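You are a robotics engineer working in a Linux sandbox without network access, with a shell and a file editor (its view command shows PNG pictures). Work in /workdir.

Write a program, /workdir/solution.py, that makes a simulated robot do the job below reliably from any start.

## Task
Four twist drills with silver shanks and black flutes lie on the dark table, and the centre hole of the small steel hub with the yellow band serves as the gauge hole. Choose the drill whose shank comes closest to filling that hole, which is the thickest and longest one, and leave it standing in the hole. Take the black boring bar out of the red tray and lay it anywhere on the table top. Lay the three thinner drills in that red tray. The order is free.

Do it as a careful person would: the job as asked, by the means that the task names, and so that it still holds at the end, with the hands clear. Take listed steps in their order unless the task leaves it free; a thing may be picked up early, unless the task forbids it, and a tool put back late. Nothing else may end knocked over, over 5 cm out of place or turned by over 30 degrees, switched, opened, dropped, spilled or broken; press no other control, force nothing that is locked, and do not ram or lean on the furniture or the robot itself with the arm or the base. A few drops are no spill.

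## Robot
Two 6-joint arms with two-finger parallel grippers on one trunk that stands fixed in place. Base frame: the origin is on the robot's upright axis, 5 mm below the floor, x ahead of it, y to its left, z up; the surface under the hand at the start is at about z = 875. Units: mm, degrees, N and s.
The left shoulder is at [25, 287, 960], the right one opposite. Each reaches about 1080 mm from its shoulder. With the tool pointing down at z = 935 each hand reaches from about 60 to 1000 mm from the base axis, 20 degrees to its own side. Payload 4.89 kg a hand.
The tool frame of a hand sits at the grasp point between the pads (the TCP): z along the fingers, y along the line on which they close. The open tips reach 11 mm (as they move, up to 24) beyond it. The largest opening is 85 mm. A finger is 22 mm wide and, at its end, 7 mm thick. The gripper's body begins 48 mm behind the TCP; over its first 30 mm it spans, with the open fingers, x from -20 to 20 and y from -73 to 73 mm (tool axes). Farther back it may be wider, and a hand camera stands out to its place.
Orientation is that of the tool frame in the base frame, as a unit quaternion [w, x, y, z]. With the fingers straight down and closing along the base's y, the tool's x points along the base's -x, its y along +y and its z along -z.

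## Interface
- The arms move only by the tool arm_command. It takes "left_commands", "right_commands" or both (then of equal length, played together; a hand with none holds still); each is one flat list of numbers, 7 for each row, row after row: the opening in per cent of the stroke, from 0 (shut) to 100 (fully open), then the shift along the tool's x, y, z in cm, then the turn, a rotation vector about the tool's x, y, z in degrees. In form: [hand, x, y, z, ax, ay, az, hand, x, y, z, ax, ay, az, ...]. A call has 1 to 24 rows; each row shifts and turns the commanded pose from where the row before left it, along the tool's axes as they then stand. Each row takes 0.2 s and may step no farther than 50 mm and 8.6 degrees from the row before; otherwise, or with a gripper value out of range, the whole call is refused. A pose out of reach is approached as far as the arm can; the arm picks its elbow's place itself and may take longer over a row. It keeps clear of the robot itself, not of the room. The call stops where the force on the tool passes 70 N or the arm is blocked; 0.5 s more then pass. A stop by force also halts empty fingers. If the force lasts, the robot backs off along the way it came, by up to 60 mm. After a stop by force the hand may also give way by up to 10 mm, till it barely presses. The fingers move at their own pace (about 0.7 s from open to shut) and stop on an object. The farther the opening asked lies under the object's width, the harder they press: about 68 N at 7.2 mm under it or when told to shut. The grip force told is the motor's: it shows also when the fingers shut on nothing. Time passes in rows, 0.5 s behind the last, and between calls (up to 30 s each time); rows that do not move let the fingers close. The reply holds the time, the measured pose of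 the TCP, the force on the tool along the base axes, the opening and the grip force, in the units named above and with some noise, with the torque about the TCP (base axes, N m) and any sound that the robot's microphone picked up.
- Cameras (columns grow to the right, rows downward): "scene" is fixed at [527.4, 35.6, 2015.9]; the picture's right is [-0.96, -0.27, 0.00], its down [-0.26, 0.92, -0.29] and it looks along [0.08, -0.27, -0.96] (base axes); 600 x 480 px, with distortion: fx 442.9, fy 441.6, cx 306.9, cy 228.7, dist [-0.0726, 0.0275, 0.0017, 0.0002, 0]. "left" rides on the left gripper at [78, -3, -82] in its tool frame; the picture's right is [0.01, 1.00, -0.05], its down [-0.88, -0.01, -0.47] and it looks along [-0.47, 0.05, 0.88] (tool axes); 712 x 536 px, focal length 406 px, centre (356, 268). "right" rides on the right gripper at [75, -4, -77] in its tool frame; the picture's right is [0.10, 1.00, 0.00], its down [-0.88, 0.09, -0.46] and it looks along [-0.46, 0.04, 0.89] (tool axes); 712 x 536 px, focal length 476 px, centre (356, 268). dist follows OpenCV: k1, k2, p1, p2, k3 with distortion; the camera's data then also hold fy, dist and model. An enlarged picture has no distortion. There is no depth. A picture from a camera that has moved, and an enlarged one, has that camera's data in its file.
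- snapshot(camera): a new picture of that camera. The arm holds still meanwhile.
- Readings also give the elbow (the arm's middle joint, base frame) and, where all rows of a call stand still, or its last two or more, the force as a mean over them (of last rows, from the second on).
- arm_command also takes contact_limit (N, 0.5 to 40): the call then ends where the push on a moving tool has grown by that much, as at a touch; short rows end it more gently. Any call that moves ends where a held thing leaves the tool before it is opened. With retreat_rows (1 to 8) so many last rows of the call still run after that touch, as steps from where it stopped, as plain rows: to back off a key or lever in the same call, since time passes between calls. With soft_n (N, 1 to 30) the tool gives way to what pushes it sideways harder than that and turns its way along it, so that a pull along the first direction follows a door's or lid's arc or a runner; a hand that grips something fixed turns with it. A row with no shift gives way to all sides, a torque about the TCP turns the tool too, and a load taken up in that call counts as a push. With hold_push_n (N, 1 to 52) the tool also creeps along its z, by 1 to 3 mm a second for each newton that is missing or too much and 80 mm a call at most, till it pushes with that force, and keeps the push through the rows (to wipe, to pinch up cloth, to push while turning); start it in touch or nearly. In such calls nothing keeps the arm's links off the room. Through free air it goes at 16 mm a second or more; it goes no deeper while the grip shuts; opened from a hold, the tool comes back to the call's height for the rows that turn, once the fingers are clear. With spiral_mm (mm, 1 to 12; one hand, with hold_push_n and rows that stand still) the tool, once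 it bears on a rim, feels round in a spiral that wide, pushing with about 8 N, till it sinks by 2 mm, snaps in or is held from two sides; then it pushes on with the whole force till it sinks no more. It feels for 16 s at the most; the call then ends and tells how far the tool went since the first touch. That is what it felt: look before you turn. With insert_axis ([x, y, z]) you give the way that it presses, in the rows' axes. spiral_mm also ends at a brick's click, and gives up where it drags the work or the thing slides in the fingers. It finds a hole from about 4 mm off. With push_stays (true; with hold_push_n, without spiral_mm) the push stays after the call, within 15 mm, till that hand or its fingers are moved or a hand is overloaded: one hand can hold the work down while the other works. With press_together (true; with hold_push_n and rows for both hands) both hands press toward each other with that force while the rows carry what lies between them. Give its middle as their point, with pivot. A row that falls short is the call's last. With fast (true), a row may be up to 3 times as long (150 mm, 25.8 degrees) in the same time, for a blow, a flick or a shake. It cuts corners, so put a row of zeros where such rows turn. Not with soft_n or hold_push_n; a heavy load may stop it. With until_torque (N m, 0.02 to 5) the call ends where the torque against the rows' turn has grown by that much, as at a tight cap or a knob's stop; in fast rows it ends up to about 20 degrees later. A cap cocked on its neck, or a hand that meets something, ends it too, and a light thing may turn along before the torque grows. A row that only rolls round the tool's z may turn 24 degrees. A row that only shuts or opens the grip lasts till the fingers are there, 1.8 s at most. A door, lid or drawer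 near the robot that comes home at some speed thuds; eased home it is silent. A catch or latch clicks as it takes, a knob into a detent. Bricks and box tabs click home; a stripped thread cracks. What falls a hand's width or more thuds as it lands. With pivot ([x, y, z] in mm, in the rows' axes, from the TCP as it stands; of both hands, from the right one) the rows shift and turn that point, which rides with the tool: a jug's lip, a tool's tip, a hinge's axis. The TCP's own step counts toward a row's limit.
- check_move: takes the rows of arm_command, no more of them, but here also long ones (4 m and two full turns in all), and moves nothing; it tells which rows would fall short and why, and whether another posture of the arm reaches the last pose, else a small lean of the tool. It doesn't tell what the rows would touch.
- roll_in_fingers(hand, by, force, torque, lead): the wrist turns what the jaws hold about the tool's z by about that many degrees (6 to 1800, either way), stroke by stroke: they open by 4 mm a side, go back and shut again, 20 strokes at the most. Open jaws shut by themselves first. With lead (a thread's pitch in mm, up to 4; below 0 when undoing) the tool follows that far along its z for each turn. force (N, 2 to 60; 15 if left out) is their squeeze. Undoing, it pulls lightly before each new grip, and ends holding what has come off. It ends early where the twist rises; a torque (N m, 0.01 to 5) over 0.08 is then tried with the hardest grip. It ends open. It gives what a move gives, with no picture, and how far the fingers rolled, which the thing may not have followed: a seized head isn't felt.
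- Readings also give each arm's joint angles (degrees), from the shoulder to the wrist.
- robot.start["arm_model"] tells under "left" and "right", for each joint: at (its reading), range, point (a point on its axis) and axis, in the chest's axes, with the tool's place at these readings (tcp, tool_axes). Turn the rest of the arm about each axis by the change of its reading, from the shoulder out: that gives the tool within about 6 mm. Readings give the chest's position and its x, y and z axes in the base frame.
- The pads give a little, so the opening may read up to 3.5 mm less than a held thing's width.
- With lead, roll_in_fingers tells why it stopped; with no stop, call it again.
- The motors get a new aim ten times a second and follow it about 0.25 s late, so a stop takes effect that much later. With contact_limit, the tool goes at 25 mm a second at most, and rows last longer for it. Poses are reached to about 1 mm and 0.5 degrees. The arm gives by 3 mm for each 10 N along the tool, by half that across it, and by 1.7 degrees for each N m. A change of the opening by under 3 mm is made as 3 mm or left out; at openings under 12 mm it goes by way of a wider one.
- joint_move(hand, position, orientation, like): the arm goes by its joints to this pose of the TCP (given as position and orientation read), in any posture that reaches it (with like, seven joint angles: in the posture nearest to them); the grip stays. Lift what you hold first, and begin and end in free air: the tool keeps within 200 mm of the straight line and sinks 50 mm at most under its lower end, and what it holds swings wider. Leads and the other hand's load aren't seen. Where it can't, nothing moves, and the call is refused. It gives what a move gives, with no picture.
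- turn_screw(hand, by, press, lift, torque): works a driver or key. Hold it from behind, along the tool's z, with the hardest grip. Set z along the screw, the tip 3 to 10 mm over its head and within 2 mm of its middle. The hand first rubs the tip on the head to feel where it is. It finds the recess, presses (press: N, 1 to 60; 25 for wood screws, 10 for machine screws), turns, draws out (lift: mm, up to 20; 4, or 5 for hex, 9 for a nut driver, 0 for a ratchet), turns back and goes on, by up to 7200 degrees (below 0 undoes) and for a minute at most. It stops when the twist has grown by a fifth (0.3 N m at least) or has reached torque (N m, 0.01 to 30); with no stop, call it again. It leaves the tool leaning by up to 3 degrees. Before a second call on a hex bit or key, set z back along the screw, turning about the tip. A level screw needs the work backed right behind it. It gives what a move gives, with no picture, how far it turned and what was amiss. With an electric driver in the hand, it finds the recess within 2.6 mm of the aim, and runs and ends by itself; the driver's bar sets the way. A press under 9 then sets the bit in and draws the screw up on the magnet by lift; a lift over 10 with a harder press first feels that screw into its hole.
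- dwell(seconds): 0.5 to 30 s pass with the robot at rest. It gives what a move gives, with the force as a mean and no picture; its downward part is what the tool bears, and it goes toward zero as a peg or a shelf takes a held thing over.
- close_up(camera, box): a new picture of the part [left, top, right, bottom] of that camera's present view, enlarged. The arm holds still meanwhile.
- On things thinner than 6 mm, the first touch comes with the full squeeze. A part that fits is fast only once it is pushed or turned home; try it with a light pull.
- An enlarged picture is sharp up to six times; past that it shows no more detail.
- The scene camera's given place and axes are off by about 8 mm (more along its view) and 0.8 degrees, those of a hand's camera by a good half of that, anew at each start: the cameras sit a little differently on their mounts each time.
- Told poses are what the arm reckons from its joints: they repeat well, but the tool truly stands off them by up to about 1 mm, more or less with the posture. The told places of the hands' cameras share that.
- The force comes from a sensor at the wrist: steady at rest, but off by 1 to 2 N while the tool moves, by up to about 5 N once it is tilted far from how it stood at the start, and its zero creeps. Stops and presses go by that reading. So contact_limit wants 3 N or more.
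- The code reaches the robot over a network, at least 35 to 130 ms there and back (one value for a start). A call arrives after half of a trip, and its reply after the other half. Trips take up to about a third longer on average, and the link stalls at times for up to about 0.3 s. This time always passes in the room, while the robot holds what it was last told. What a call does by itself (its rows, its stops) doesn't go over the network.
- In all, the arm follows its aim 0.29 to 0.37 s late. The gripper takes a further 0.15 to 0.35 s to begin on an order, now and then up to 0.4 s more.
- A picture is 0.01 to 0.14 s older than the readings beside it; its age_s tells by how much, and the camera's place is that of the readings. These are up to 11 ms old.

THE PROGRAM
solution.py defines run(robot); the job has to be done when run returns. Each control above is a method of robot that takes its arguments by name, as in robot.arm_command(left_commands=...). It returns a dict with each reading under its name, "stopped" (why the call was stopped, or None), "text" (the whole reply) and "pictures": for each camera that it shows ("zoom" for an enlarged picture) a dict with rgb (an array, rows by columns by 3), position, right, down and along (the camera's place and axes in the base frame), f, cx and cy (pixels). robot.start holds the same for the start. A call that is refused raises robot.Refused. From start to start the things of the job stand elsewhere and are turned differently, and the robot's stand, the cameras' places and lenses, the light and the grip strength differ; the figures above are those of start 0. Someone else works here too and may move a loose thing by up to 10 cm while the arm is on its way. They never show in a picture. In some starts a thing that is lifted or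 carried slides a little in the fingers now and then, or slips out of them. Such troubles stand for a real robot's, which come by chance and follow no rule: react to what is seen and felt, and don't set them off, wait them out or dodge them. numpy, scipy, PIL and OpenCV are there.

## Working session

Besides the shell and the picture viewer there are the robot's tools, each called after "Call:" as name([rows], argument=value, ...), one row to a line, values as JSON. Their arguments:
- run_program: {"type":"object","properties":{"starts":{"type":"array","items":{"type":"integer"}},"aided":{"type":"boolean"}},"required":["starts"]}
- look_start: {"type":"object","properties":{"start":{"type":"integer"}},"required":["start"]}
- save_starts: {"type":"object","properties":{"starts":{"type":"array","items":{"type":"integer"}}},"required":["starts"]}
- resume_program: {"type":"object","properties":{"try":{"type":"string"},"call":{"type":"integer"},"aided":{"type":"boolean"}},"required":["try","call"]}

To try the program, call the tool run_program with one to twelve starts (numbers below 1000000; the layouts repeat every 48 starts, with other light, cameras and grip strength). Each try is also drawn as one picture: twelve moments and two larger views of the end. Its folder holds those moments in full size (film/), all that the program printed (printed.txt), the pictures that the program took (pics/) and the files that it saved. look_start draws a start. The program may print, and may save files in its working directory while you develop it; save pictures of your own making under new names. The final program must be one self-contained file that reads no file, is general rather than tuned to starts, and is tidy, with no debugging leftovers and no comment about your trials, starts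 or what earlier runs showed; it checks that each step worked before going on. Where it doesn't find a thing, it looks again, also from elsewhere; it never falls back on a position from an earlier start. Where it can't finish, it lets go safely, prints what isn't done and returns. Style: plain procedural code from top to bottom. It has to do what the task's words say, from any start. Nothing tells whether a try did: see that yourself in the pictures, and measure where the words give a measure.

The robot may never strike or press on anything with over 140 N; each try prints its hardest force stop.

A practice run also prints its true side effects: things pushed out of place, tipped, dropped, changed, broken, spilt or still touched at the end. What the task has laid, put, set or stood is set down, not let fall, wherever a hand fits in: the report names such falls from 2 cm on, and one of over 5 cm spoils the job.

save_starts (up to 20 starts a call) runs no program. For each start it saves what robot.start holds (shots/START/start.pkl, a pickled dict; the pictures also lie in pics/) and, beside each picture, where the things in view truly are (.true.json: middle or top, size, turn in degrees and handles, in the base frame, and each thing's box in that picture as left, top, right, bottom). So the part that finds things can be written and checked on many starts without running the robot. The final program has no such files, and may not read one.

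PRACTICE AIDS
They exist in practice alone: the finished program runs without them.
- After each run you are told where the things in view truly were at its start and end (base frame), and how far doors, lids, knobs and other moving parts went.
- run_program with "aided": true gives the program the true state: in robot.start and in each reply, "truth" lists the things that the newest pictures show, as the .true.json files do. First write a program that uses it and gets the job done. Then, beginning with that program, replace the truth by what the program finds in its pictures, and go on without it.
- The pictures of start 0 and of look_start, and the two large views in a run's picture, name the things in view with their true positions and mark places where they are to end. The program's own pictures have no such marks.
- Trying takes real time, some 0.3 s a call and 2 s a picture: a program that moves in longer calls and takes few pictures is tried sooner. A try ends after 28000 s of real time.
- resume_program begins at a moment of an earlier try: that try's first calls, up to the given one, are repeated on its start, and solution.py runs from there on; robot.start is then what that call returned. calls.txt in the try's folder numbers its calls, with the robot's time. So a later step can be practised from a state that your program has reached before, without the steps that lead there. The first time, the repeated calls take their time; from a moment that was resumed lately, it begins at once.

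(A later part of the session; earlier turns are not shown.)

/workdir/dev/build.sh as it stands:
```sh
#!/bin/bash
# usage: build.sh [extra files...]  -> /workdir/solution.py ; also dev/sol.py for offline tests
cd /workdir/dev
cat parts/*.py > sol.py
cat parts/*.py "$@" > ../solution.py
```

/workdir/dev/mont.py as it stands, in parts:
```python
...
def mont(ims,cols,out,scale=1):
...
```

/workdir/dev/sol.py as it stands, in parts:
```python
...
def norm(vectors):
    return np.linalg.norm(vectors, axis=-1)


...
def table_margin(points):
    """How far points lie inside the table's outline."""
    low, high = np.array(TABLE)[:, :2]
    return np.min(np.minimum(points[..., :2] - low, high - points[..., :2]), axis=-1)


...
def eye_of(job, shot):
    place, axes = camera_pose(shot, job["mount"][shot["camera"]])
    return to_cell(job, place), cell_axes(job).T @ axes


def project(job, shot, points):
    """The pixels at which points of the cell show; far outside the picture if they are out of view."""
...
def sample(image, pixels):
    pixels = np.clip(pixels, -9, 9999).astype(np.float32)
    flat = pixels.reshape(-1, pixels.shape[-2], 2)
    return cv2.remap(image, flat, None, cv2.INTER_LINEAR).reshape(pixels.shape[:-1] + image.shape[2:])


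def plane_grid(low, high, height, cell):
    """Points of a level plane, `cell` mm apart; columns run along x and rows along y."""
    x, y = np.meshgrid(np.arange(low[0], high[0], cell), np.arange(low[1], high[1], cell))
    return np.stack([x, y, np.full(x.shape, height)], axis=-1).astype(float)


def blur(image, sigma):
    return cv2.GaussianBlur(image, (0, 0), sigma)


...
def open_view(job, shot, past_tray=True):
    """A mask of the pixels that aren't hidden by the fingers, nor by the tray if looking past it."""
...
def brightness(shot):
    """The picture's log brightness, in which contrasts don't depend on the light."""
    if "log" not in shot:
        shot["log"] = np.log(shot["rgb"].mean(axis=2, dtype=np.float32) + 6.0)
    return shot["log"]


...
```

```bash
cd /workdir; cat dev/parts/30_motion.py dev/parts/40_camera.py
```

```text
# ---------------------------------------------------------------- moving

def send(job, hand, steps, **options):
    """Play steps (a shift in mm and a turn, in the tool's axes); gives why the arm stopped, or None."""
    percent = float(np.clip(100.0 * job["opening"][hand] / STROKE, 0.0, 100.0))
    for part in np.array_split(np.array(steps, float), -(-len(steps) // 24)):
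        rows = np.column_stack([np.full(len(part), percent), part[:, :3] / 10.0, part[:, 3:]])
        job["reading"] = job["robot"].arm_command(**{hand + "_commands": rows.ravel().tolist()}, **options)
        if job["reading"]["stopped"]:
            return job["reading"]["stopped"]
    return None


def steps_through(tcp, axes):
    """The steps from each of a row of poses to the next."""
    back = axes[:-1].transpose(0, 2, 1)
    shifts = np.einsum("nij,nj->ni", back, np.diff(tcp, axis=0))
    return np.hstack([shifts, Rotation.from_matrix(back @ axes[1:]).as_rotvec(degrees=True)])


def glide(job, hand, tcp, axes=None, step=15.0, **options):
    """Move the TCP along a straight line, `step` mm a row at most."""
    here, axes_here = tool_pose(job, hand)
    turn = np.zeros(3) if axes is None else Rotation.from_matrix(axes_here.T @ axes).as_rotvec(degrees=True)
    share = np.linspace(0.0, 1.0, int(max(norm(tcp - here) / step, norm(turn) / 5.0)) + 2)[:, None]
    turned = axes_here @ Rotation.from_rotvec(share * turn, degrees=True).as_matrix()
    return send(job, hand, steps_through(here + share * (tcp - here), turned), **options)


def set_fingers(job, hand, opening):
    """Drive the fingers to an opening; gives the width that they reach."""
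    if abs(opening - job["opening"][hand]) > 0.5:
        job["opening"][hand] = opening
        send(job, hand, np.zeros((2, 6)))
    return job["reading"][hand + "_gripper_width"]


def leg_postures(job, hand, first, last, pace):
    """The postures at the ends of the rows of one leg, which starts and ends softly."""
    line = np.linspace(first, last, 80)
    steps = steps_through(*forward(job, hand, line)[:2])
    effort = np.maximum.reduce([norm(steps[:, :3]) / 44.0, norm(steps[:, 3:]) / 7.8,
                                np.abs(np.diff(line, axis=0)).max(axis=1) / 10.0]) / pace
    count = int(effort.sum()) + 4
    speed = np.minimum(np.minimum(np.arange(count), np.arange(count)[::-1]) * 0.4 + 0.2, 1.0)
    share = np.interp(np.cumsum(speed) / speed.sum() * effort.sum(),
                      np.append(0.0, np.cumsum(effort)), np.linspace(0.0, 1.0, 80))
    return first + share[:, None] * (last - first)


def load_is_lost(job, hand):
    load = job["load"][hand]
    return load is not None and job["reading"][hand + "_gripper_width"] < 0.4 * load["width"]


def travel(job, hand, goal):
    """Take the arm to a posture along a planned path; tells whether it got there."""
    for _ in range(3):
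        width = max(job["opening"][hand], job["reading"][hand + "_gripper_width"])
        path = plan_path(job, hand, goal, width)
        if path is None:
            return False
        pace = 1.0 if job["load"][hand] is None else 0.8
        postures = np.vstack([leg_postures(job, hand, a, b, pace) for a, b in itertools.pairwise(path)] + [goal])
        tcp, axes, _ = forward(job, hand, postures)
        here, axes_here = tool_pose(job, hand)
        stopped = send(job, hand, steps_through(np.vstack([here, tcp]), np.vstack([axes_here[None], axes])))
        if stopped:
            print(f"The {hand} arm was stopped on its way: {stopped}")
            return False
        if norm(tool_pose(job, hand)[0] - tcp[-1]) < 6.0:
            return True
    return False


# ---------------------------------------------------------------- cameras

def shoot(job, hand, box=None):
    """A new picture by a hand's camera, with a mask of what the hand itself doesn't hide."""
    robot = job["robot"]
    reply = robot.snapshot(camera=hand) if box is None else robot.close_up(camera=hand, box=box)
    shot = dict(reply["pictures"][hand if box is None else "zoom"], camera=hand)
    tcp, axes = tool_pose(job, hand)
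    balls = finger_balls(job["reading"][hand + "_gripper_width"])
    shot["fingers"] = np.column_stack([to_base(job, tcp + balls[:, :3] @ axes.T), balls[:, 3]])
    return shot


def camera_pose(shot, mount):
    """A camera's place and axes in the base frame, corrected for how it truly sits on its mount."""
    told = Rotation.from_matrix(np.column_stack([shot["right"], shot["down"], shot["along"]]))
    return shot["position"] + told.apply(mount[:3]), (told * Rotation.from_rotvec(mount[3:], degrees=True)).as_matrix()


def eye_of(job, shot):
    place, axes = camera_pose(shot, job["mount"][shot["camera"]])
    return to_cell(job, place), cell_axes(job).T @ axes


def project(job, shot, points):
    """The pixels at which points of the cell show; far outside the picture if they are out of view."""
    eye, axes = eye_of(job, shot)
    seen = (points - eye) @ axes
    depth = np.maximum(seen[..., 2], 1.0)
    x, y = seen[..., 0] / depth, seen[..., 1] / depth
    if "dist" in shot:
        k1, k2, p1, p2, k3 = shot["dist"]
        r2 = np.minimum(x * x + y * y, 2.0)
        grow = 1.0 + r2 * (k1 + r2 * (k2 + r2 * k3)) + 2 * (p1 * np.clip(y, -2, 2) + p2 * np.clip(x, -2, 2))
        x, y = x * grow + p2 * r2, y * grow + p1 * r2
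    return np.stack([shot["cx"] - 0.5 + shot["f"] * x, shot["cy"] - 0.5 + shot.get("fy", shot["f"]) * y], axis=-1)


def sample(image, pixels):
    pixels = np.clip(pixels, -9, 9999).astype(np.float32)
    flat = pixels.reshape(-1, pixels.shape[-2], 2)
    return cv2.remap(image, flat, None, cv2.INTER_LINEAR).reshape(pixels.shape[:-1] + image.shape[2:])


def plane_grid(low, high, height, cell):
    """Points of a level plane, `cell` mm apart; columns run along x and rows along y."""
    x, y = np.meshgrid(np.arange(low[0], high[0], cell), np.arange(low[1], high[1], cell))
    return np.stack([x, y, np.full(x.shape, height)], axis=-1).astype(float)


def blur(image, sigma):
    return cv2.GaussianBlur(image, (0, 0), sigma)


def paint_hull(job, shot, canvas, points, value):
    """Fill the outline in which a convex body, given by points on it, shows."""
    eye, axes = eye_of(job, shot)
    points = points[(points - eye) @ axes[:, 2] > 15.0]
    if len(points) > 2:
        hull = cv2.convexHull(np.round(16 * project(job, shot, points)).astype(np.int32))
        cv2.fillConvexPoly(canvas, hull, value, shift=4)


def box_points(low, high):
    return np.column_stack(combinations(*(np.linspace(a, b, n) for a, b, n in zip(low, high, (9, 3, 2)))))


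def open_view(job, shot, past_tray=True):
    """A mask of the pixels that aren't hidden by the fingers, nor by the tray if looking past it."""
    mask = np.ones(shot["rgb"].shape[:2], np.float32)
    balls = shot.get("fingers", np.zeros((0, 4)))
    for finger in (balls[::2], balls[1::2]):
        for part in (finger[:10], finger[8:]):
            corners = part[:, None, :3] + (part[:, None, 3:] + 1.5) * unit(box_points((-1, -1, -1), (1, 1, 1)))
            paint_hull(job, shot, mask, corners.reshape(-1, 3), 0.0)
    if past_tray:
        paint_hull(job, shot, mask, box_points((-197, -72, TRAY_BOTTOM - 1), (197, 72, TRAY_RIM)), 0.0)
        for low, high in WALLS[4:8]:
            paint_hull(job, shot, mask, box_points(low - 2, high + 2), 0.0)
    return mask


def brightness(shot):
    """The picture's log brightness, in which contrasts don't depend on the light."""
    if "log" not in shot:
        shot["log"] = np.log(shot["rgb"].mean(axis=2, dtype=np.float32) + 6.0)
    return shot["log"]


def aim_camera(job, hand, target, heading, pitch, distance, freedom=1.0):
    """A posture from which a hand's camera looks at a point, as nearly as wished as can be; or None."""
    wishes = np.column_stack(combinations((0, -70, 70, -140, 140), (0, -70, 70, -140), np.arange(-180, 180, 30),
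                                          (0, -15, 15, 30), (0, -60)))
    cost = np.abs(wishes) @ (1 / 40, 1 / 40, 1 / (30 * freedom), 1 / 15, 1 / 60)
    eye, along = job["eye"][hand]
    for batch in np.array_split(wishes[np.argsort(cost)], 16):
        axes = tool_axes(heading + batch[:, 2], pitch + batch[:, 3] + np.degrees(np.arcsin(along[0])))
        sight = eye + (distance + batch[:, 4:]) * along
        tcp = target + batch[:, :3] * (1, 1, 0) - np.einsum("nij,nj->ni", axes, sight)
        joints = inverse(job, hand, tcp, axes)
        free = clearance(job, hand, joints, STROKE) > 20.0
        if free.any():
            return joints[free.argmax()]
    return None


# ---------------------------------------------------------------- finding the cell

def redness(rgb):
    """How red each pixel is, from 0 to 1, whatever the picture's colour cast."""
    red, green, blue = np.moveaxis(np.log(rgb.astype(np.float32) + 14.0), -1, 0)
    over_green, over_blue = (d - np.percentile(d, 30) for d in (red - green, red - blue))
    return np.clip((np.minimum(over_green, over_blue) - 0.12) / 0.14, 0.0, 1.0)


def locate_tray(job, shots):
    """Set the cell frame roughly, by the best fit of the tray's outline to what is red."""
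    job.update(origin=np.array([0.0, 0.0, ROUGH_TABLE_Z]), yaw=0.0)
    grid = plane_grid((0, -1000), (1400, 1100), TRAY_RIM, 5.0)
    red = np.max([sample(redness(shot["rgb"]), project(job, shot, grid)) for shot in shots], axis=0)
    near = plane_grid((-250, -250), (251, 251), 0.0, 5.0)
    fits = []
    for yaw in np.arange(0.0, 180.0, 1.5):
        outside = np.maximum(abs(near @ level(yaw)) - TRAY_HALF[0], abs(near @ level(yaw + 90)) - TRAY_HALF[1])
        kernel = np.clip(-outside / 5, -1, 1) * (outside < 25) / np.sum(outside < 0)
        _, score, _, (column, row) = cv2.minMaxLoc(cv2.filter2D(red, -1, kernel.astype(np.float32)))
        fits.append((score, yaw, row, column))
    score, yaw, row, column = max(fits)
    origin = np.append(grid[row, column, :2], ROUGH_TABLE_Z)
    job.update(origin=origin, yaw=yaw if origin @ level(yaw + 90) > 0 else yaw - 180.0)
    return score > 0.45
```

```bash
cd /workdir; cat dev/parts/45_calib.py dev/parts/60_grasp.py dev/collect1.py dev/off.py dev/t_cal.py dev/vis.py dev/mont.py
```

```text
def table_texture(job, shot, grid):
    """The table's fine markings as seen from straight above, and where they can be trusted."""
    pixels = project(job, shot, grid)
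    log = sample(brightness(shot), pixels)
    steep = unit(eye_of(job, shot)[0] - grid)[..., 2] > 0.45
    seen = (sample(open_view(job, shot), pixels) > 0.99) & steep
    return blur(log, 0.9) - blur(log, 5.0), cv2.erode(seen.astype(np.uint8), np.ones((41, 41), np.uint8), borderValue=0)


def matching_marks(first, second, reach, half=17):
    """Pairs of places (column, row) at which two top views show the same marking."""
    (image, mask), (other, other_mask) = first, second
    corners = cv2.goodFeaturesToTrack(image, 90, 0.01, 22, mask=mask & other_mask, blockSize=15)
    other = np.pad(other, reach)
    pairs = []
    for x, y in [] if corners is None else corners[:, 0].astype(int):
        patch = image[y - half:y + half + 1, x - half:x + half + 1]
        area = other[y - half:y + half + 1 + 2 * reach, x - half:x + half + 1 + 2 * reach]
        fit = cv2.matchTemplate(area, patch, cv2.TM_CCOEFF_NORMED)
        _, best, _, (i, j) = cv2.minMaxLoc(fit)
        if best > 0.65 and 0 < min(i, j) and max(i, j) < 2 * reach:
            fine = [(b - a) / (2 * (2 * best - a - b) + 1e-9) for a, b in (fit[j, [i - 1, i + 1]], fit[[j - 1, j + 1], i])]
            pairs.append(((x, y), (x + i - reach + fine[0], y + j - reach + fine[1])))
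    return np.array(pairs, float).reshape(-1, 2, 2)


def mark_misfits(unknowns, sightings):
    """How far apart the two sightings of each marking fall on the table, and the pull of the told mounts."""
    misfits = [unknowns[1:] / np.tile([8.0, 8.0, 8.0, 0.8, 0.8, 0.8], 2) * 0.3]
    for pair in sightings:
        spots = []
        for shot, rays in pair:
            eye, axes = camera_pose(shot, unknowns[1:].reshape(2, 6)[HANDS.index(shot["camera"])])
            rays = rays @ axes.T
            spots.append(eye[:2] + rays[:, :2] * (unknowns[0] - eye[2]) / rays[:, 2:])
        misfits.append((spots[0] - spots[1]).ravel())
    return np.concatenate(misfits)


def calibrate(job, shots):
    """Find the table's height and the hand cameras' true mounts, at which all views of the table agree."""
    low = np.array([-260.0, -520.0, 0.0])
    grid = plane_grid(low, (420, -40), 0.0, 1.0)
    for reach, scales in ((48, (8.0, 3.0, 1.0)), (6, (0.5,))):
        textures = [table_texture(job, shot, grid) for shot in shots]
        sightings = []
        for a, b in itertools.combinations(range(len(shots)), 2):
            marks = low + np.pad(matching_marks(textures[a], textures[b], reach), ((0, 0), (0, 0), (0, 1)))
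            eyes = eye_of(job, shots[a]), eye_of(job, shots[b])
            sightings.append([(shots[k], (marks[:, n] - eye) @ axes) for n, k, (eye, axes) in zip((0, 1), (a, b), eyes)])
        unknowns = np.concatenate([job["origin"][2:], *(job["mount"][hand] for hand in HANDS)])
        for scale in scales:
            fit = least_squares(mark_misfits, unknowns, loss="cauchy", f_scale=scale, x_scale="jac", args=(sightings,))
            unknowns = fit.x
        if np.sum(norm(fit.fun[12:].reshape(-1, 2)) < 1.5) < 40:
            return False
        job["origin"] = np.append(job["origin"][:2], unknowns[0])
        job["mount"].update(zip(HANDS, unknowns[1:].reshape(2, 6)))
        job["fit"] = fit  #DEV
    return True


def tray_contrast(job, shots, images, shift):
    """How sharply the red ends at the tray's outline, were the cell shifted by (x, y, turn)."""
    moved = dict(job, origin=to_base(job, shift * (1, 1, 0)), yaw=job["yaw"] + shift[2])
    body = np.append(-TRAY_HALF, TRAY_BOTTOM), np.append(TRAY_HALF, TRAY_RIM)
    total = 0.0
    for shot, image in zip(shots, images):
        outline = np.zeros(image.shape, np.uint8)
        for low, high in (body, WALLS[4], WALLS[5]):
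            paint_hull(moved, shot, outline, box_points(low, high), 1)
        total += cv2.mean(image, outline)[0] * cv2.countNonZero(outline)
    return total


def fit_tray(job, shots):
    """Settle the cell frame on the tray's outline in calibrated views."""
    excess = [np.sqrt(redness(shot["rgb"]) * np.maximum(shot["rgb"].astype(np.float32) @ np.float32([1, -1, 0]), 0))
              for shot in shots]
    masks = [open_view(job, shot, past_tray=False) for shot in shots]
    for sigma, spans in ((25.0, (130, 60, 6)), (25.0, (40, 20, 4)), (10.0, (12, 8, 2)), (5.0, (4, 4, 0.8)), (5.0, (2, 2, 0.4))):
        images = [mask * (red - blur(red * mask, sigma) / (blur(mask, sigma) + 1e-6)) for red, mask in zip(excess, masks)]
        for axis in (1, 2, 0):
            shifts = np.outer(np.linspace(-1.0, 1.0, 15) * spans[axis], np.eye(3)[axis])
            best = max(shifts, key=lambda shift: tray_contrast(job, shots, images, shift) - 1e-3 * norm(shift))
            job.update(origin=to_base(job, best * (1, 1, 0)), yaw=job["yaw"] + best[2])


# ---------------------------------------------------------------- choosing grips and places

APPROACH = 55.0  # the straight stretch before a grasp or a setting down
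TIP_GAP = 0.8    # between the finger tips and the surface under a rod


def ready_opening(name):
    return RODS[name][1] + 18.0


def grasp_poses(name, centre, heading, grip):
    """Tool poses that hold a lying rod; grip is (offset along the rod, turn against it, tilt)."""
    offset, turn, tilt = np.moveaxis(np.asarray(grip, float), -1, 0)[:3]
    axes = tool_axes(heading + turn, tilt)
    height = RODS[name][1] / 2 - TIP_GAP
    sine, cosine = np.abs(np.sin(np.radians(tilt))), np.cos(np.radians(tilt))
    x = np.maximum(0.0, PAD_HALF - height / np.maximum(2 * sine, 1e-6))
    z = tip_reach(RODS[name][1]) - (height - (PAD_HALF - x) * sine) / cosine
    pinch = np.stack([np.sign(tilt) * x, 0.0 * x, z], axis=-1)
    return centre + offset[..., None] * level(heading) - np.einsum("...ij,...j->...i", axes, pinch), axes


def before_grasp(tcp, axes):
    return tcp + 5.0 * UP - APPROACH * axes[..., 2]


def stretch_room(job, hand, near, far, axes, opening, load=None, ignore=None, count=4):
    """The least clearance on straight stretches of the TCP, each with its own fixed axes."""
    room = np.full(len(near), 1e3)
    spin = inverse(job, hand, near, axes)[:, 5]
    for share in np.linspace(0.0, 1.0, count):
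        live = room > 0.0
        if live.any():
            joints = inverse(job, hand, (near + share * (far - near))[live], axes[live])
            joints[np.abs(joints[:, 5] - spin[live]) > 90.0] = np.nan
            room[live] = np.minimum(room[live], clearance(job, hand, joints, opening, load, True, ignore))
    return room


def in_hand(name, rod, tcp, axes):
    """A rod as a load: its place in the tool frame."""
    return {"name": name, "centre": (rod["centre"] - tcp) @ axes, "axis": rod["axis"] @ axes}


SURVEY = (((-80, -340, 0), 30, 12, 350), ((20, -230, 0), 0, 38, 330), ((-110, -120, 0), 90, 48, 340), ((-20, -10, 85), 90, 25, 290), ((110, -120, 0), 90, 48, 340), ((190, -330, 0), 135, 12, 350))
def run(robot):
    import pickle,time
    st=robot.start
    job=dict(robot=robot,reading=st,arms={h:arm_measures(st,h) for h in HANDS},castings=[],hub=None,rods={},doubt=0.,
      load=dict(left=None,right=None),opening=dict(left=85.,right=85.),rng=np.random.default_rng(0),mount={h:np.zeros(6) for h in ('left','right','scene')},eye={})
    t0=time.time()
    locate_tray(job,[dict(st['pictures']['scene'],camera='scene')])
    for h in HANDS:
        tcp,axes=tool_pose(job,h); e,a=eye_of(job,dict(st['pictures'][h],camera=h)); job['eye'][h]=((e-tcp)@axes,a[:,2]@axes)
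    shots=[]
    job['doubt']=25.
    for h in HANDS:
        for tg,hd,pi,di in SURVEY:
            q=aim_camera(job,h,np.array(tg,float),hd,pi,di)
            ok=q is not None and travel(job,h,q)
            if not ok: print(h,ok,None if q is None else np.round(joints_now(job,h)-q,1),job['reading']['t'],round(time.time()-t0))
            if ok: shots.append(dict(shoot(job,h),reading={k:v for k,v in job['reading'].items() if k!='truth'}))
        if h=='right': travel(job,h,np.array([-60,*DRAWN_IN,0.]))
    del job['robot']
    pickle.dump((job,shots),open('survey.pkl','wb'))
from vis import *
import sol, time
def mkjob(s,things=True):
    st=start(s); T=truth(s); o,u,v=tframe(T)
    job=dict(reading=dict(st),origin=o,yaw=float(sol.heading_of(u)),arms={h:sol.arm_measures(st,h) for h in sol.HANDS},castings=[],hub=None,rods={},doubt=0.,
      load=dict(left=None,right=None),opening=dict(left=85.,right=85.),rng=np.random.default_rng(0),mount={h:np.zeros(6) for h in ('left','right','scene')})
    if things: setthings(job,T)
    return job
def setthings(job,T):
    for t in T:
        if t['name']=='leak master hub': job['hub']=sol.to_cell(job,t['centre'])*[1,1,0]
        if t['name']=='carrier casting': job['castings'].append(sol.to_cell(job,t['centre'])*[1,1,0])
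        if t['name'] in('twist drill','boring bar'):
            n=min(sol.RODS,key=lambda k:abs(sol.RODS[k][0]-t['size'][0]))
            c=sol.to_cell(job,t['centre']); c[2]=sol.RODS[n][1]/2+(85 if c[2]>60 else 0)
            job['rods'][n]=dict(centre=c,axis=sol.level(t['yaw']-job['yaw']))
def setq(job,h,q):
    p,R,_=sol.forward(job,h,np.array([q])); r=job['reading']
    r[h+'_joint angles']=np.insert(q,2,0); r[h+'_position']=sol.to_base(job,p[0]); r[h+'_orientation']=np.roll(Rot.from_matrix(sol.cell_axes(job)@R[0]).as_quat(),1)
from off import *
import glob,sys,os
os.makedirs('cal',exist_ok=True)
for f in sorted(glob.glob(sys.argv[1])):
    s=int(f.split('start')[1].split('/')[0]); job,shots=pickle.load(open(f,'rb')); ref=mkjob(s%48)
    o=str(s)
    for sub in ([x for x in shots if x['camera']=='right'],shots):
        t=time.time(); ok=sol.calibrate(job,sub); t1=time.time(); sol.fit_tray(job,sub); r=sol.norm(job['fit'].fun[12:].reshape(-1,2))
        print(s,ok,len(r),(r<1.5).sum(),np.median(r).round(2),sol.to_cell(ref,job['origin']).round(1),round(job['yaw']-ref['yaw'],1),job['mount']['right'].round(1),job['mount']['left'].round(1),round(t1-t,1),round(time.time()-t1,1))
    del job['fit']
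    for x in shots: x.pop('log',None)
    pickle.dump((job,shots),open(f'cal/{s}.pkl','wb'))
import numpy as np, cv2, pickle, json
from scipy.spatial.transform import Rotation as Rot
from mont import mont
np.set_printoptions(precision=2,suppress=True,linewidth=200)
def proj(c,P):
    d=np.asarray(P)-c['position']; z=d@c['along']; x=d@c['right']/z; y=d@c['down']/z
    if 'dist' in c:
        k1,k2,p1,p2,k3=c['dist']; r2=x*x+y*y; k=1+k1*r2+k2*r2**2+k3*r2**3
        x,y=x*k+2*p1*x*y+p2*(r2+2*x*x),y*k+p1*(r2+2*y*y)+2*p2*x*y
    return np.stack([c['cx']+c['f']*x,c['cy']+c.get('fy',c['f'])*y],-1)
def plane(c,o,a,b,ra,rb,s=3,grid=20,gamma=0.6):
    A=np.arange(ra[0],ra[1],1/s); B=np.arange(rb[0],rb[1],1/s)
    P=o+A[None,:,None]*a+B[:,None,None]*b
    uv=proj(c,P).astype(np.float32)-0.5
    im=cv2.remap(c['rgb'][:,:,::-1],uv[...,0],uv[...,1],cv2.INTER_CUBIC)
    im=(255*(im/255.)**gamma).astype(np.uint8)
    ov=im.copy()
    for x in range(ra[0],ra[1],grid):
        cv2.line(ov,(int((x-ra[0])*s),0),(int((x-ra[0])*s),9999),(0,255,0),1); cv2.putText(im,str(x),(int((x-ra[0])*s),12),0,0.4,(0,255,255))
    for x in range(rb[0],rb[1],grid):
        cv2.line(ov,(0,int((x-rb[0])*s)),(9999,int((x-rb[0])*s)),(0,255,0),1); cv2.putText(im,str(x),(0,int((x-rb[0])*s)),0,0.4,(0,255,255))
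    return cv2.addWeighted(im,0.8,ov,0.2,0)
def pose(r,h):
    q=r[h+'_orientation']
    return np.array(r[h+'_position'],float), Rot.from_quat([q[1],q[2],q[3],q[0]]).as_matrix()
def truth(s):
    s%=48
    return json.load(open(f'/workdir/shots/{s}/pics/000_scene.true.json'))['things']
def start(s):
    return pickle.load(open(f'/workdir/shots/{s}/start.pkl','rb'))
def tframe(T):
    if isinstance(T,dict): T=T['things']
    tr=[t for t in T if t['name']=='red tool tray' and 'top' in t][0]; tab=[t for t in T if t['name']=='bay 7 table'][0]
    a=np.radians(tr['yaw']); u=np.array([np.cos(a),np.sin(a),0]); o=np.array([*tr['top'][:2],tab['top'][2]])
    d=np.array(tab['top'])-o
    a=np.arctan2(d[1],d[0])-np.arctan2(-270,265)
    u=np.array([np.cos(a),np.sin(a),0])
    return o,u,np.array([-u[1],u[0],0])
Z=np.array([0,0,1.])
import cv2,numpy as np,sys
def mont(ims,cols,out,scale=1):
    h=max(i.shape[0] for i in ims); w=max(i.shape[1] for i in ims)
    rows=(len(ims)+cols-1)//cols
    M=np.zeros((rows*h,cols*w,3),np.uint8)
    for k,i in enumerate(ims):
        if i.ndim==2: i=cv2.cvtColor(i,cv2.COLOR_GRAY2BGR)
        M[k//cols*h:k//cols*h+i.shape[0],k%cols*w:k%cols*w+i.shape[1]]=i
    if scale!=1: M=cv2.resize(M,None,fx=scale,fy=scale,interpolation=cv2.INTER_AREA if scale<1 else cv2.INTER_CUBIC)
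    cv2.imwrite(out,M)
if __name__=='__main__':
    out=sys.argv[1]; cols=int(sys.argv[2]); sc=float(sys.argv[3])
    ims=[]
    for f in sys.argv[4:]:
        i=cv2.imread(f); cv2.putText(i,f[-40:],(5,18),0,0.55,(0,255,255),1); ims.append(i)
    mont(ims,cols,out,sc)
```

```bash
cd /workdir/dev; cat > v1.py <<'E'
from off import *
import sys
s=sys.argv[1]
job,shots=pickle.load(open(f'cal/{s}.pkl','rb'))
mont([(255*(x['rgb'][:,:,::-1]/255.)**0.7).astype(np.uint8) for x in shots],3,'../view/a.png',0.8)
E
python3 v1.py 33; ls ../runs | tail -20; nproc
```

```text
004_start43
005_start43
007_start13
007_start3
007_start33
007_start43
008_start109
008_start12
008_start139
008_start14
008_start18
008_start22
008_start27
008_start29
008_start42
008_start46
2
```

View /workdir/view/a.png

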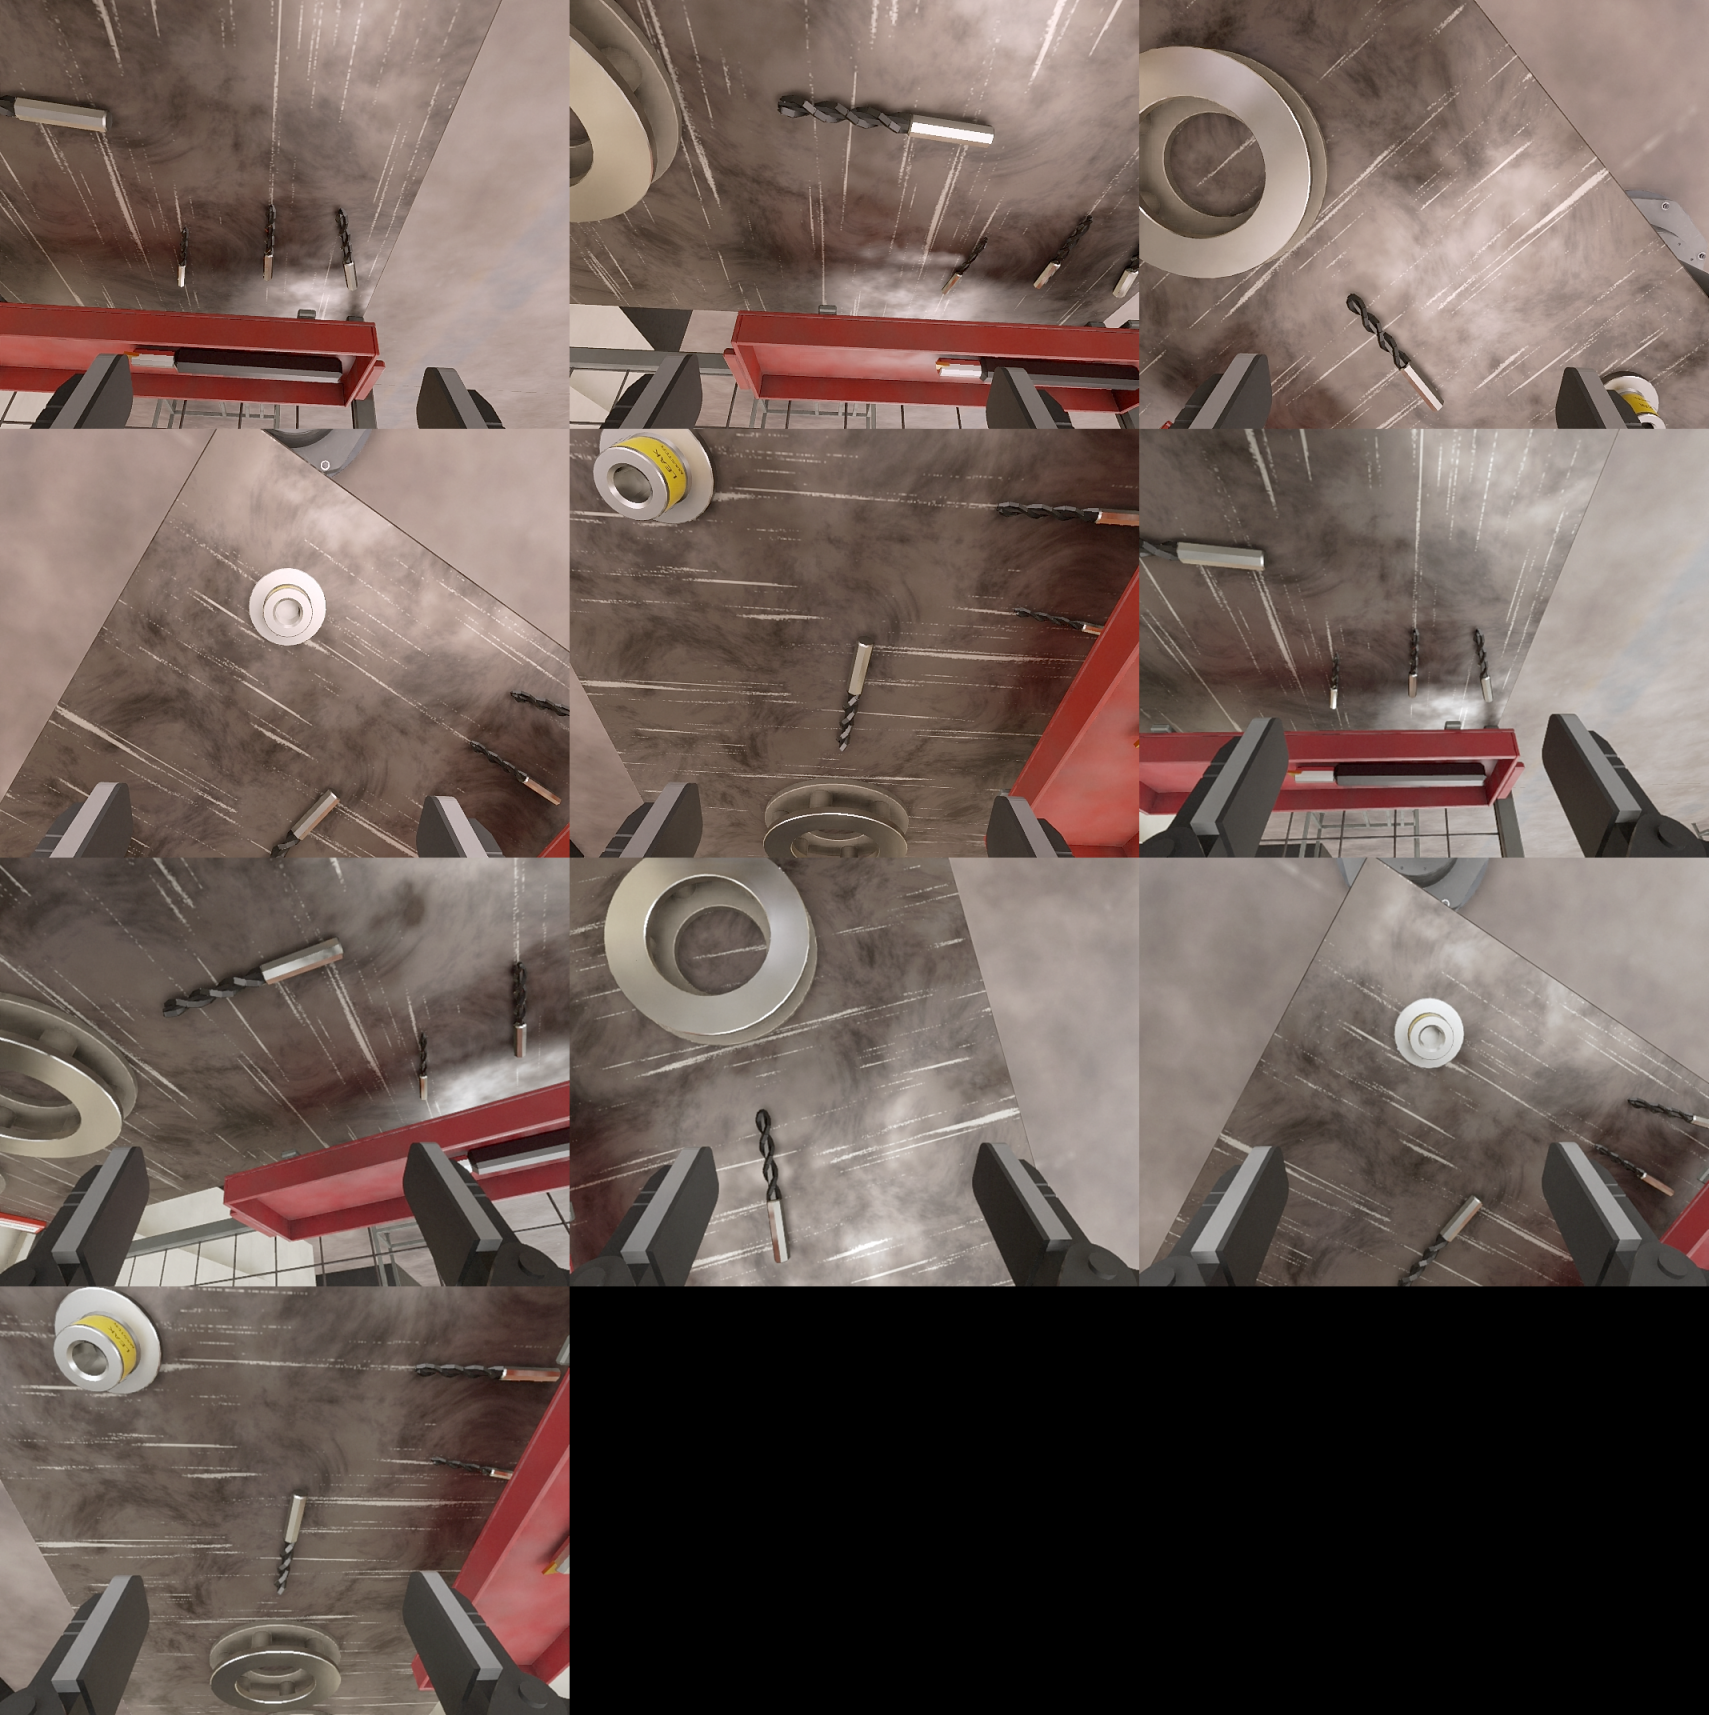

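```bash
cd /workdir/dev; ./build.sh collect1.py; cat > v2.py <<'E'
from off import *
from sol import *
import sys
def maps(job,shots,grid,cell):
    total,weights=0.,1e-6
    for shot in shots:
        pixels=project(job,shot,grid)
        seen=sample(open_view(job,shot),pixels)>0.99
        log=sample(brightness(shot),pixels)
        fill=blur(log*seen,20/cell)/(blur(seen.astype(np.float32),20/cell)+1e-6)
        lv=np.clip(np.where(seen,log,fill)*45,0,255).astype(np.uint8)
        c=log-cv2.medianBlur(lv,int(25/cell)*2+1)/45.
        ray=eye_of(job,shot)[0]-grid
        w=seen*(ray[...,2]/norm(ray)**3*1e5)*(table_margin(grid)>3)
        total=total+w[...,None]*np.stack([np.clip(-c/0.6,0,1),np.clip(c/0.5,0,1),np.clip(c/2+.5,0,1)],-1); weights=weights+w[...,None]
    return total/weights
ims=[]
for s in sys.argv[1:]:
    job,shots=pickle.load(open(f'cal/{s}.pkl','rb'))
    g=plane_grid((-240,-500),(420,80),5.,1.)
    t=time.time(); m=maps(job,shots,g,1.); print(time.time()-t)
    ims.append((np.dstack([m[...,0],m[...,1],m[...,0]])[::-1]*255).astype(np.uint8))
mont(ims,3,'../view/a.png',1)
E
python3 v2.py 33 43 12 14 18 42
```

```text
0.9439358711242676
0.9450185298919678
1.1240615844726562
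1.131446361541748
1.0802383422851562
0.5336549282073975
```

View /workdir/view/a.png

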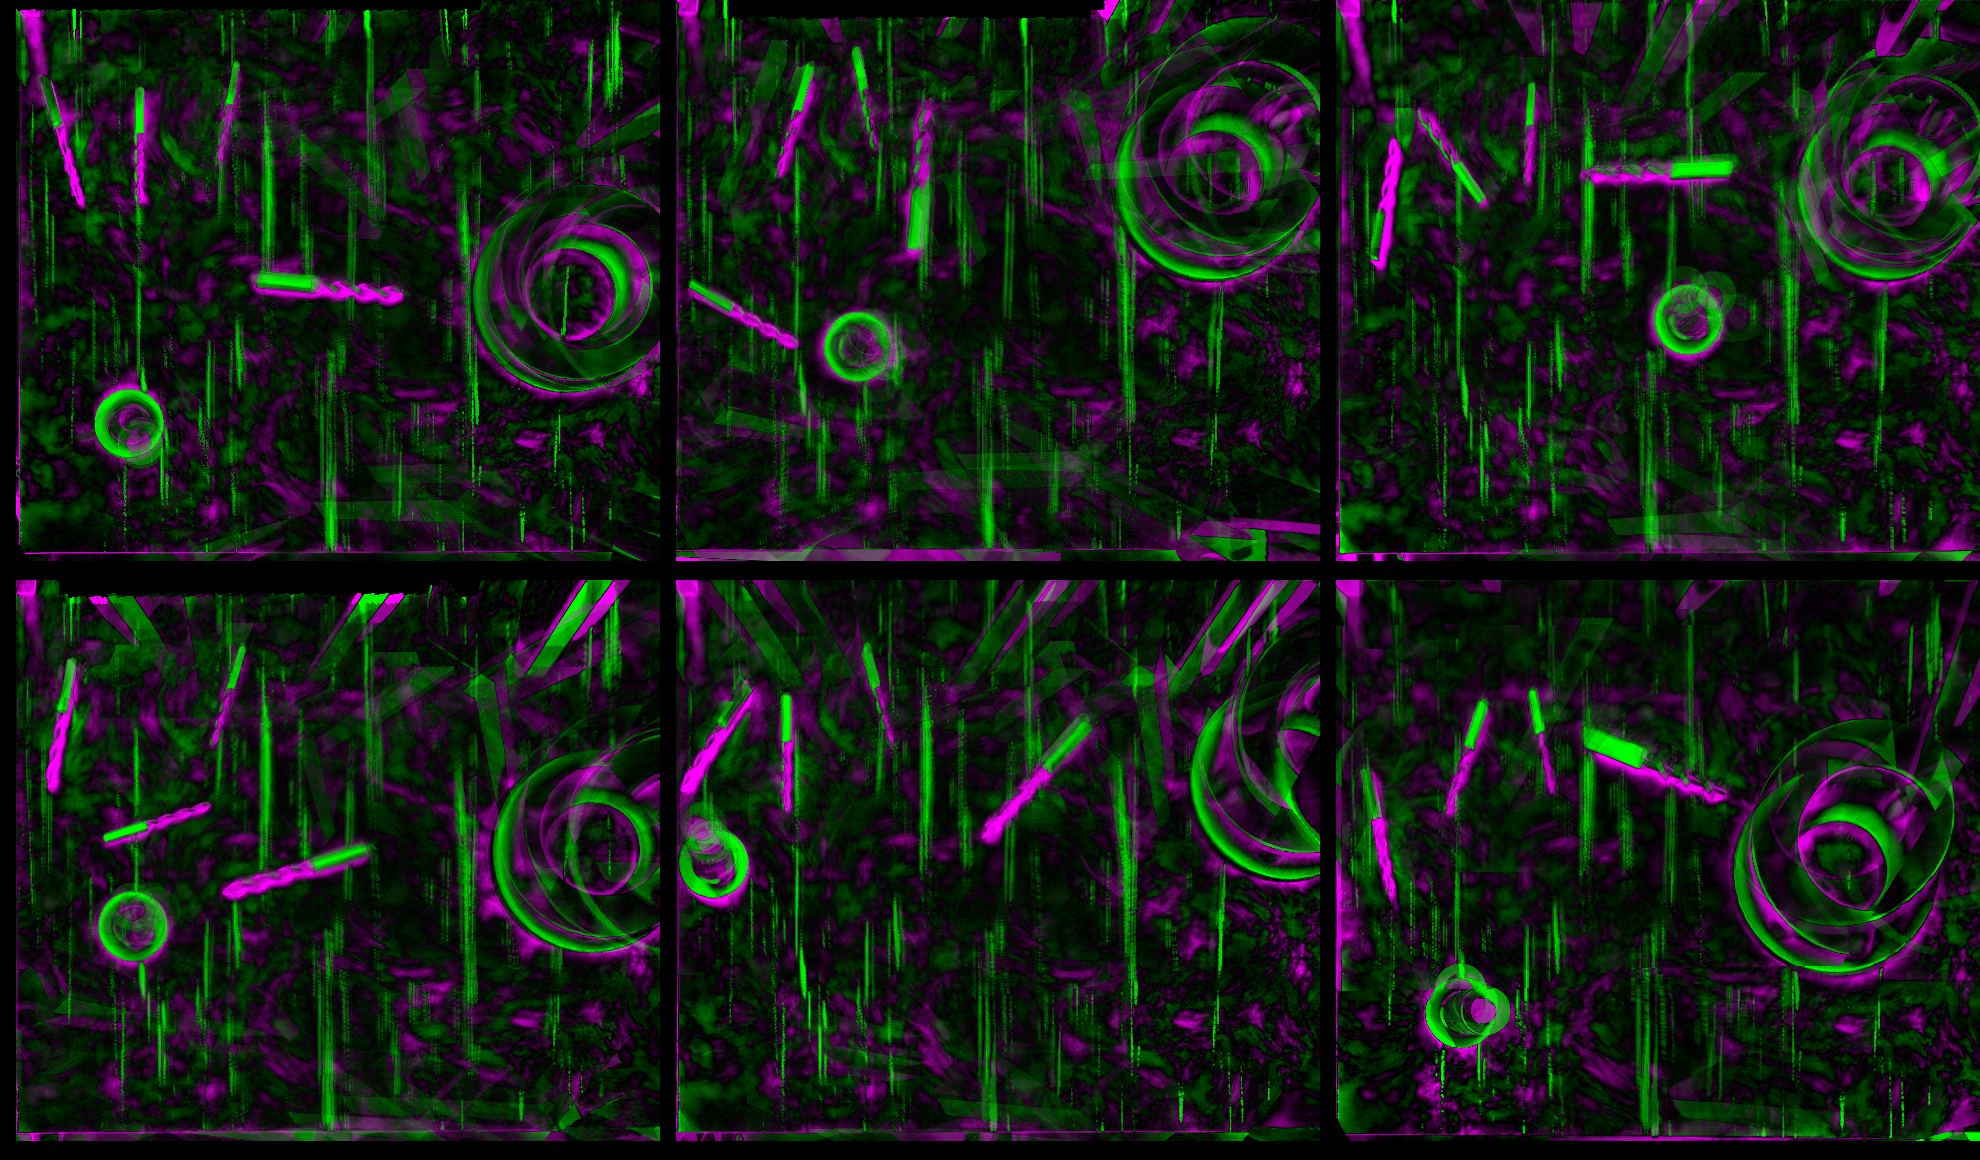

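```bash
cd /workdir/dev; cat > v3.py <<'E'
from off import *
from sol import *
import sys
job,shots=pickle.load(open(f'cal/43.pkl','rb'))
ims=[]
for x in [shots[0],shots[1],shots[5],shots[6]]:
    im=(255*(x['rgb'][:,:,::-1]/255.)**0.7).astype(np.uint8).copy()
    m=(open_view(job,x)<.5).astype(np.uint8)
    cv2.drawContours(im,cv2.findContours(m,cv2.RETR_LIST,cv2.CHAIN_APPROX_NONE)[0],-1,(0,255,0),1)
    ims.append(im)
mont(ims,2,'../view/a.png',1.2)
print(job['mount'])
E
python3 v3.py
```

```text
{'left': array([-2.33, -8.05,  3.27, -0.21,  0.19, -0.11]), 'right': array([-1.35,  1.49, -7.48, -0.46,  0.23, -0.06]), 'scene': array([0., 0., 0., 0., 0., 0.])}
```

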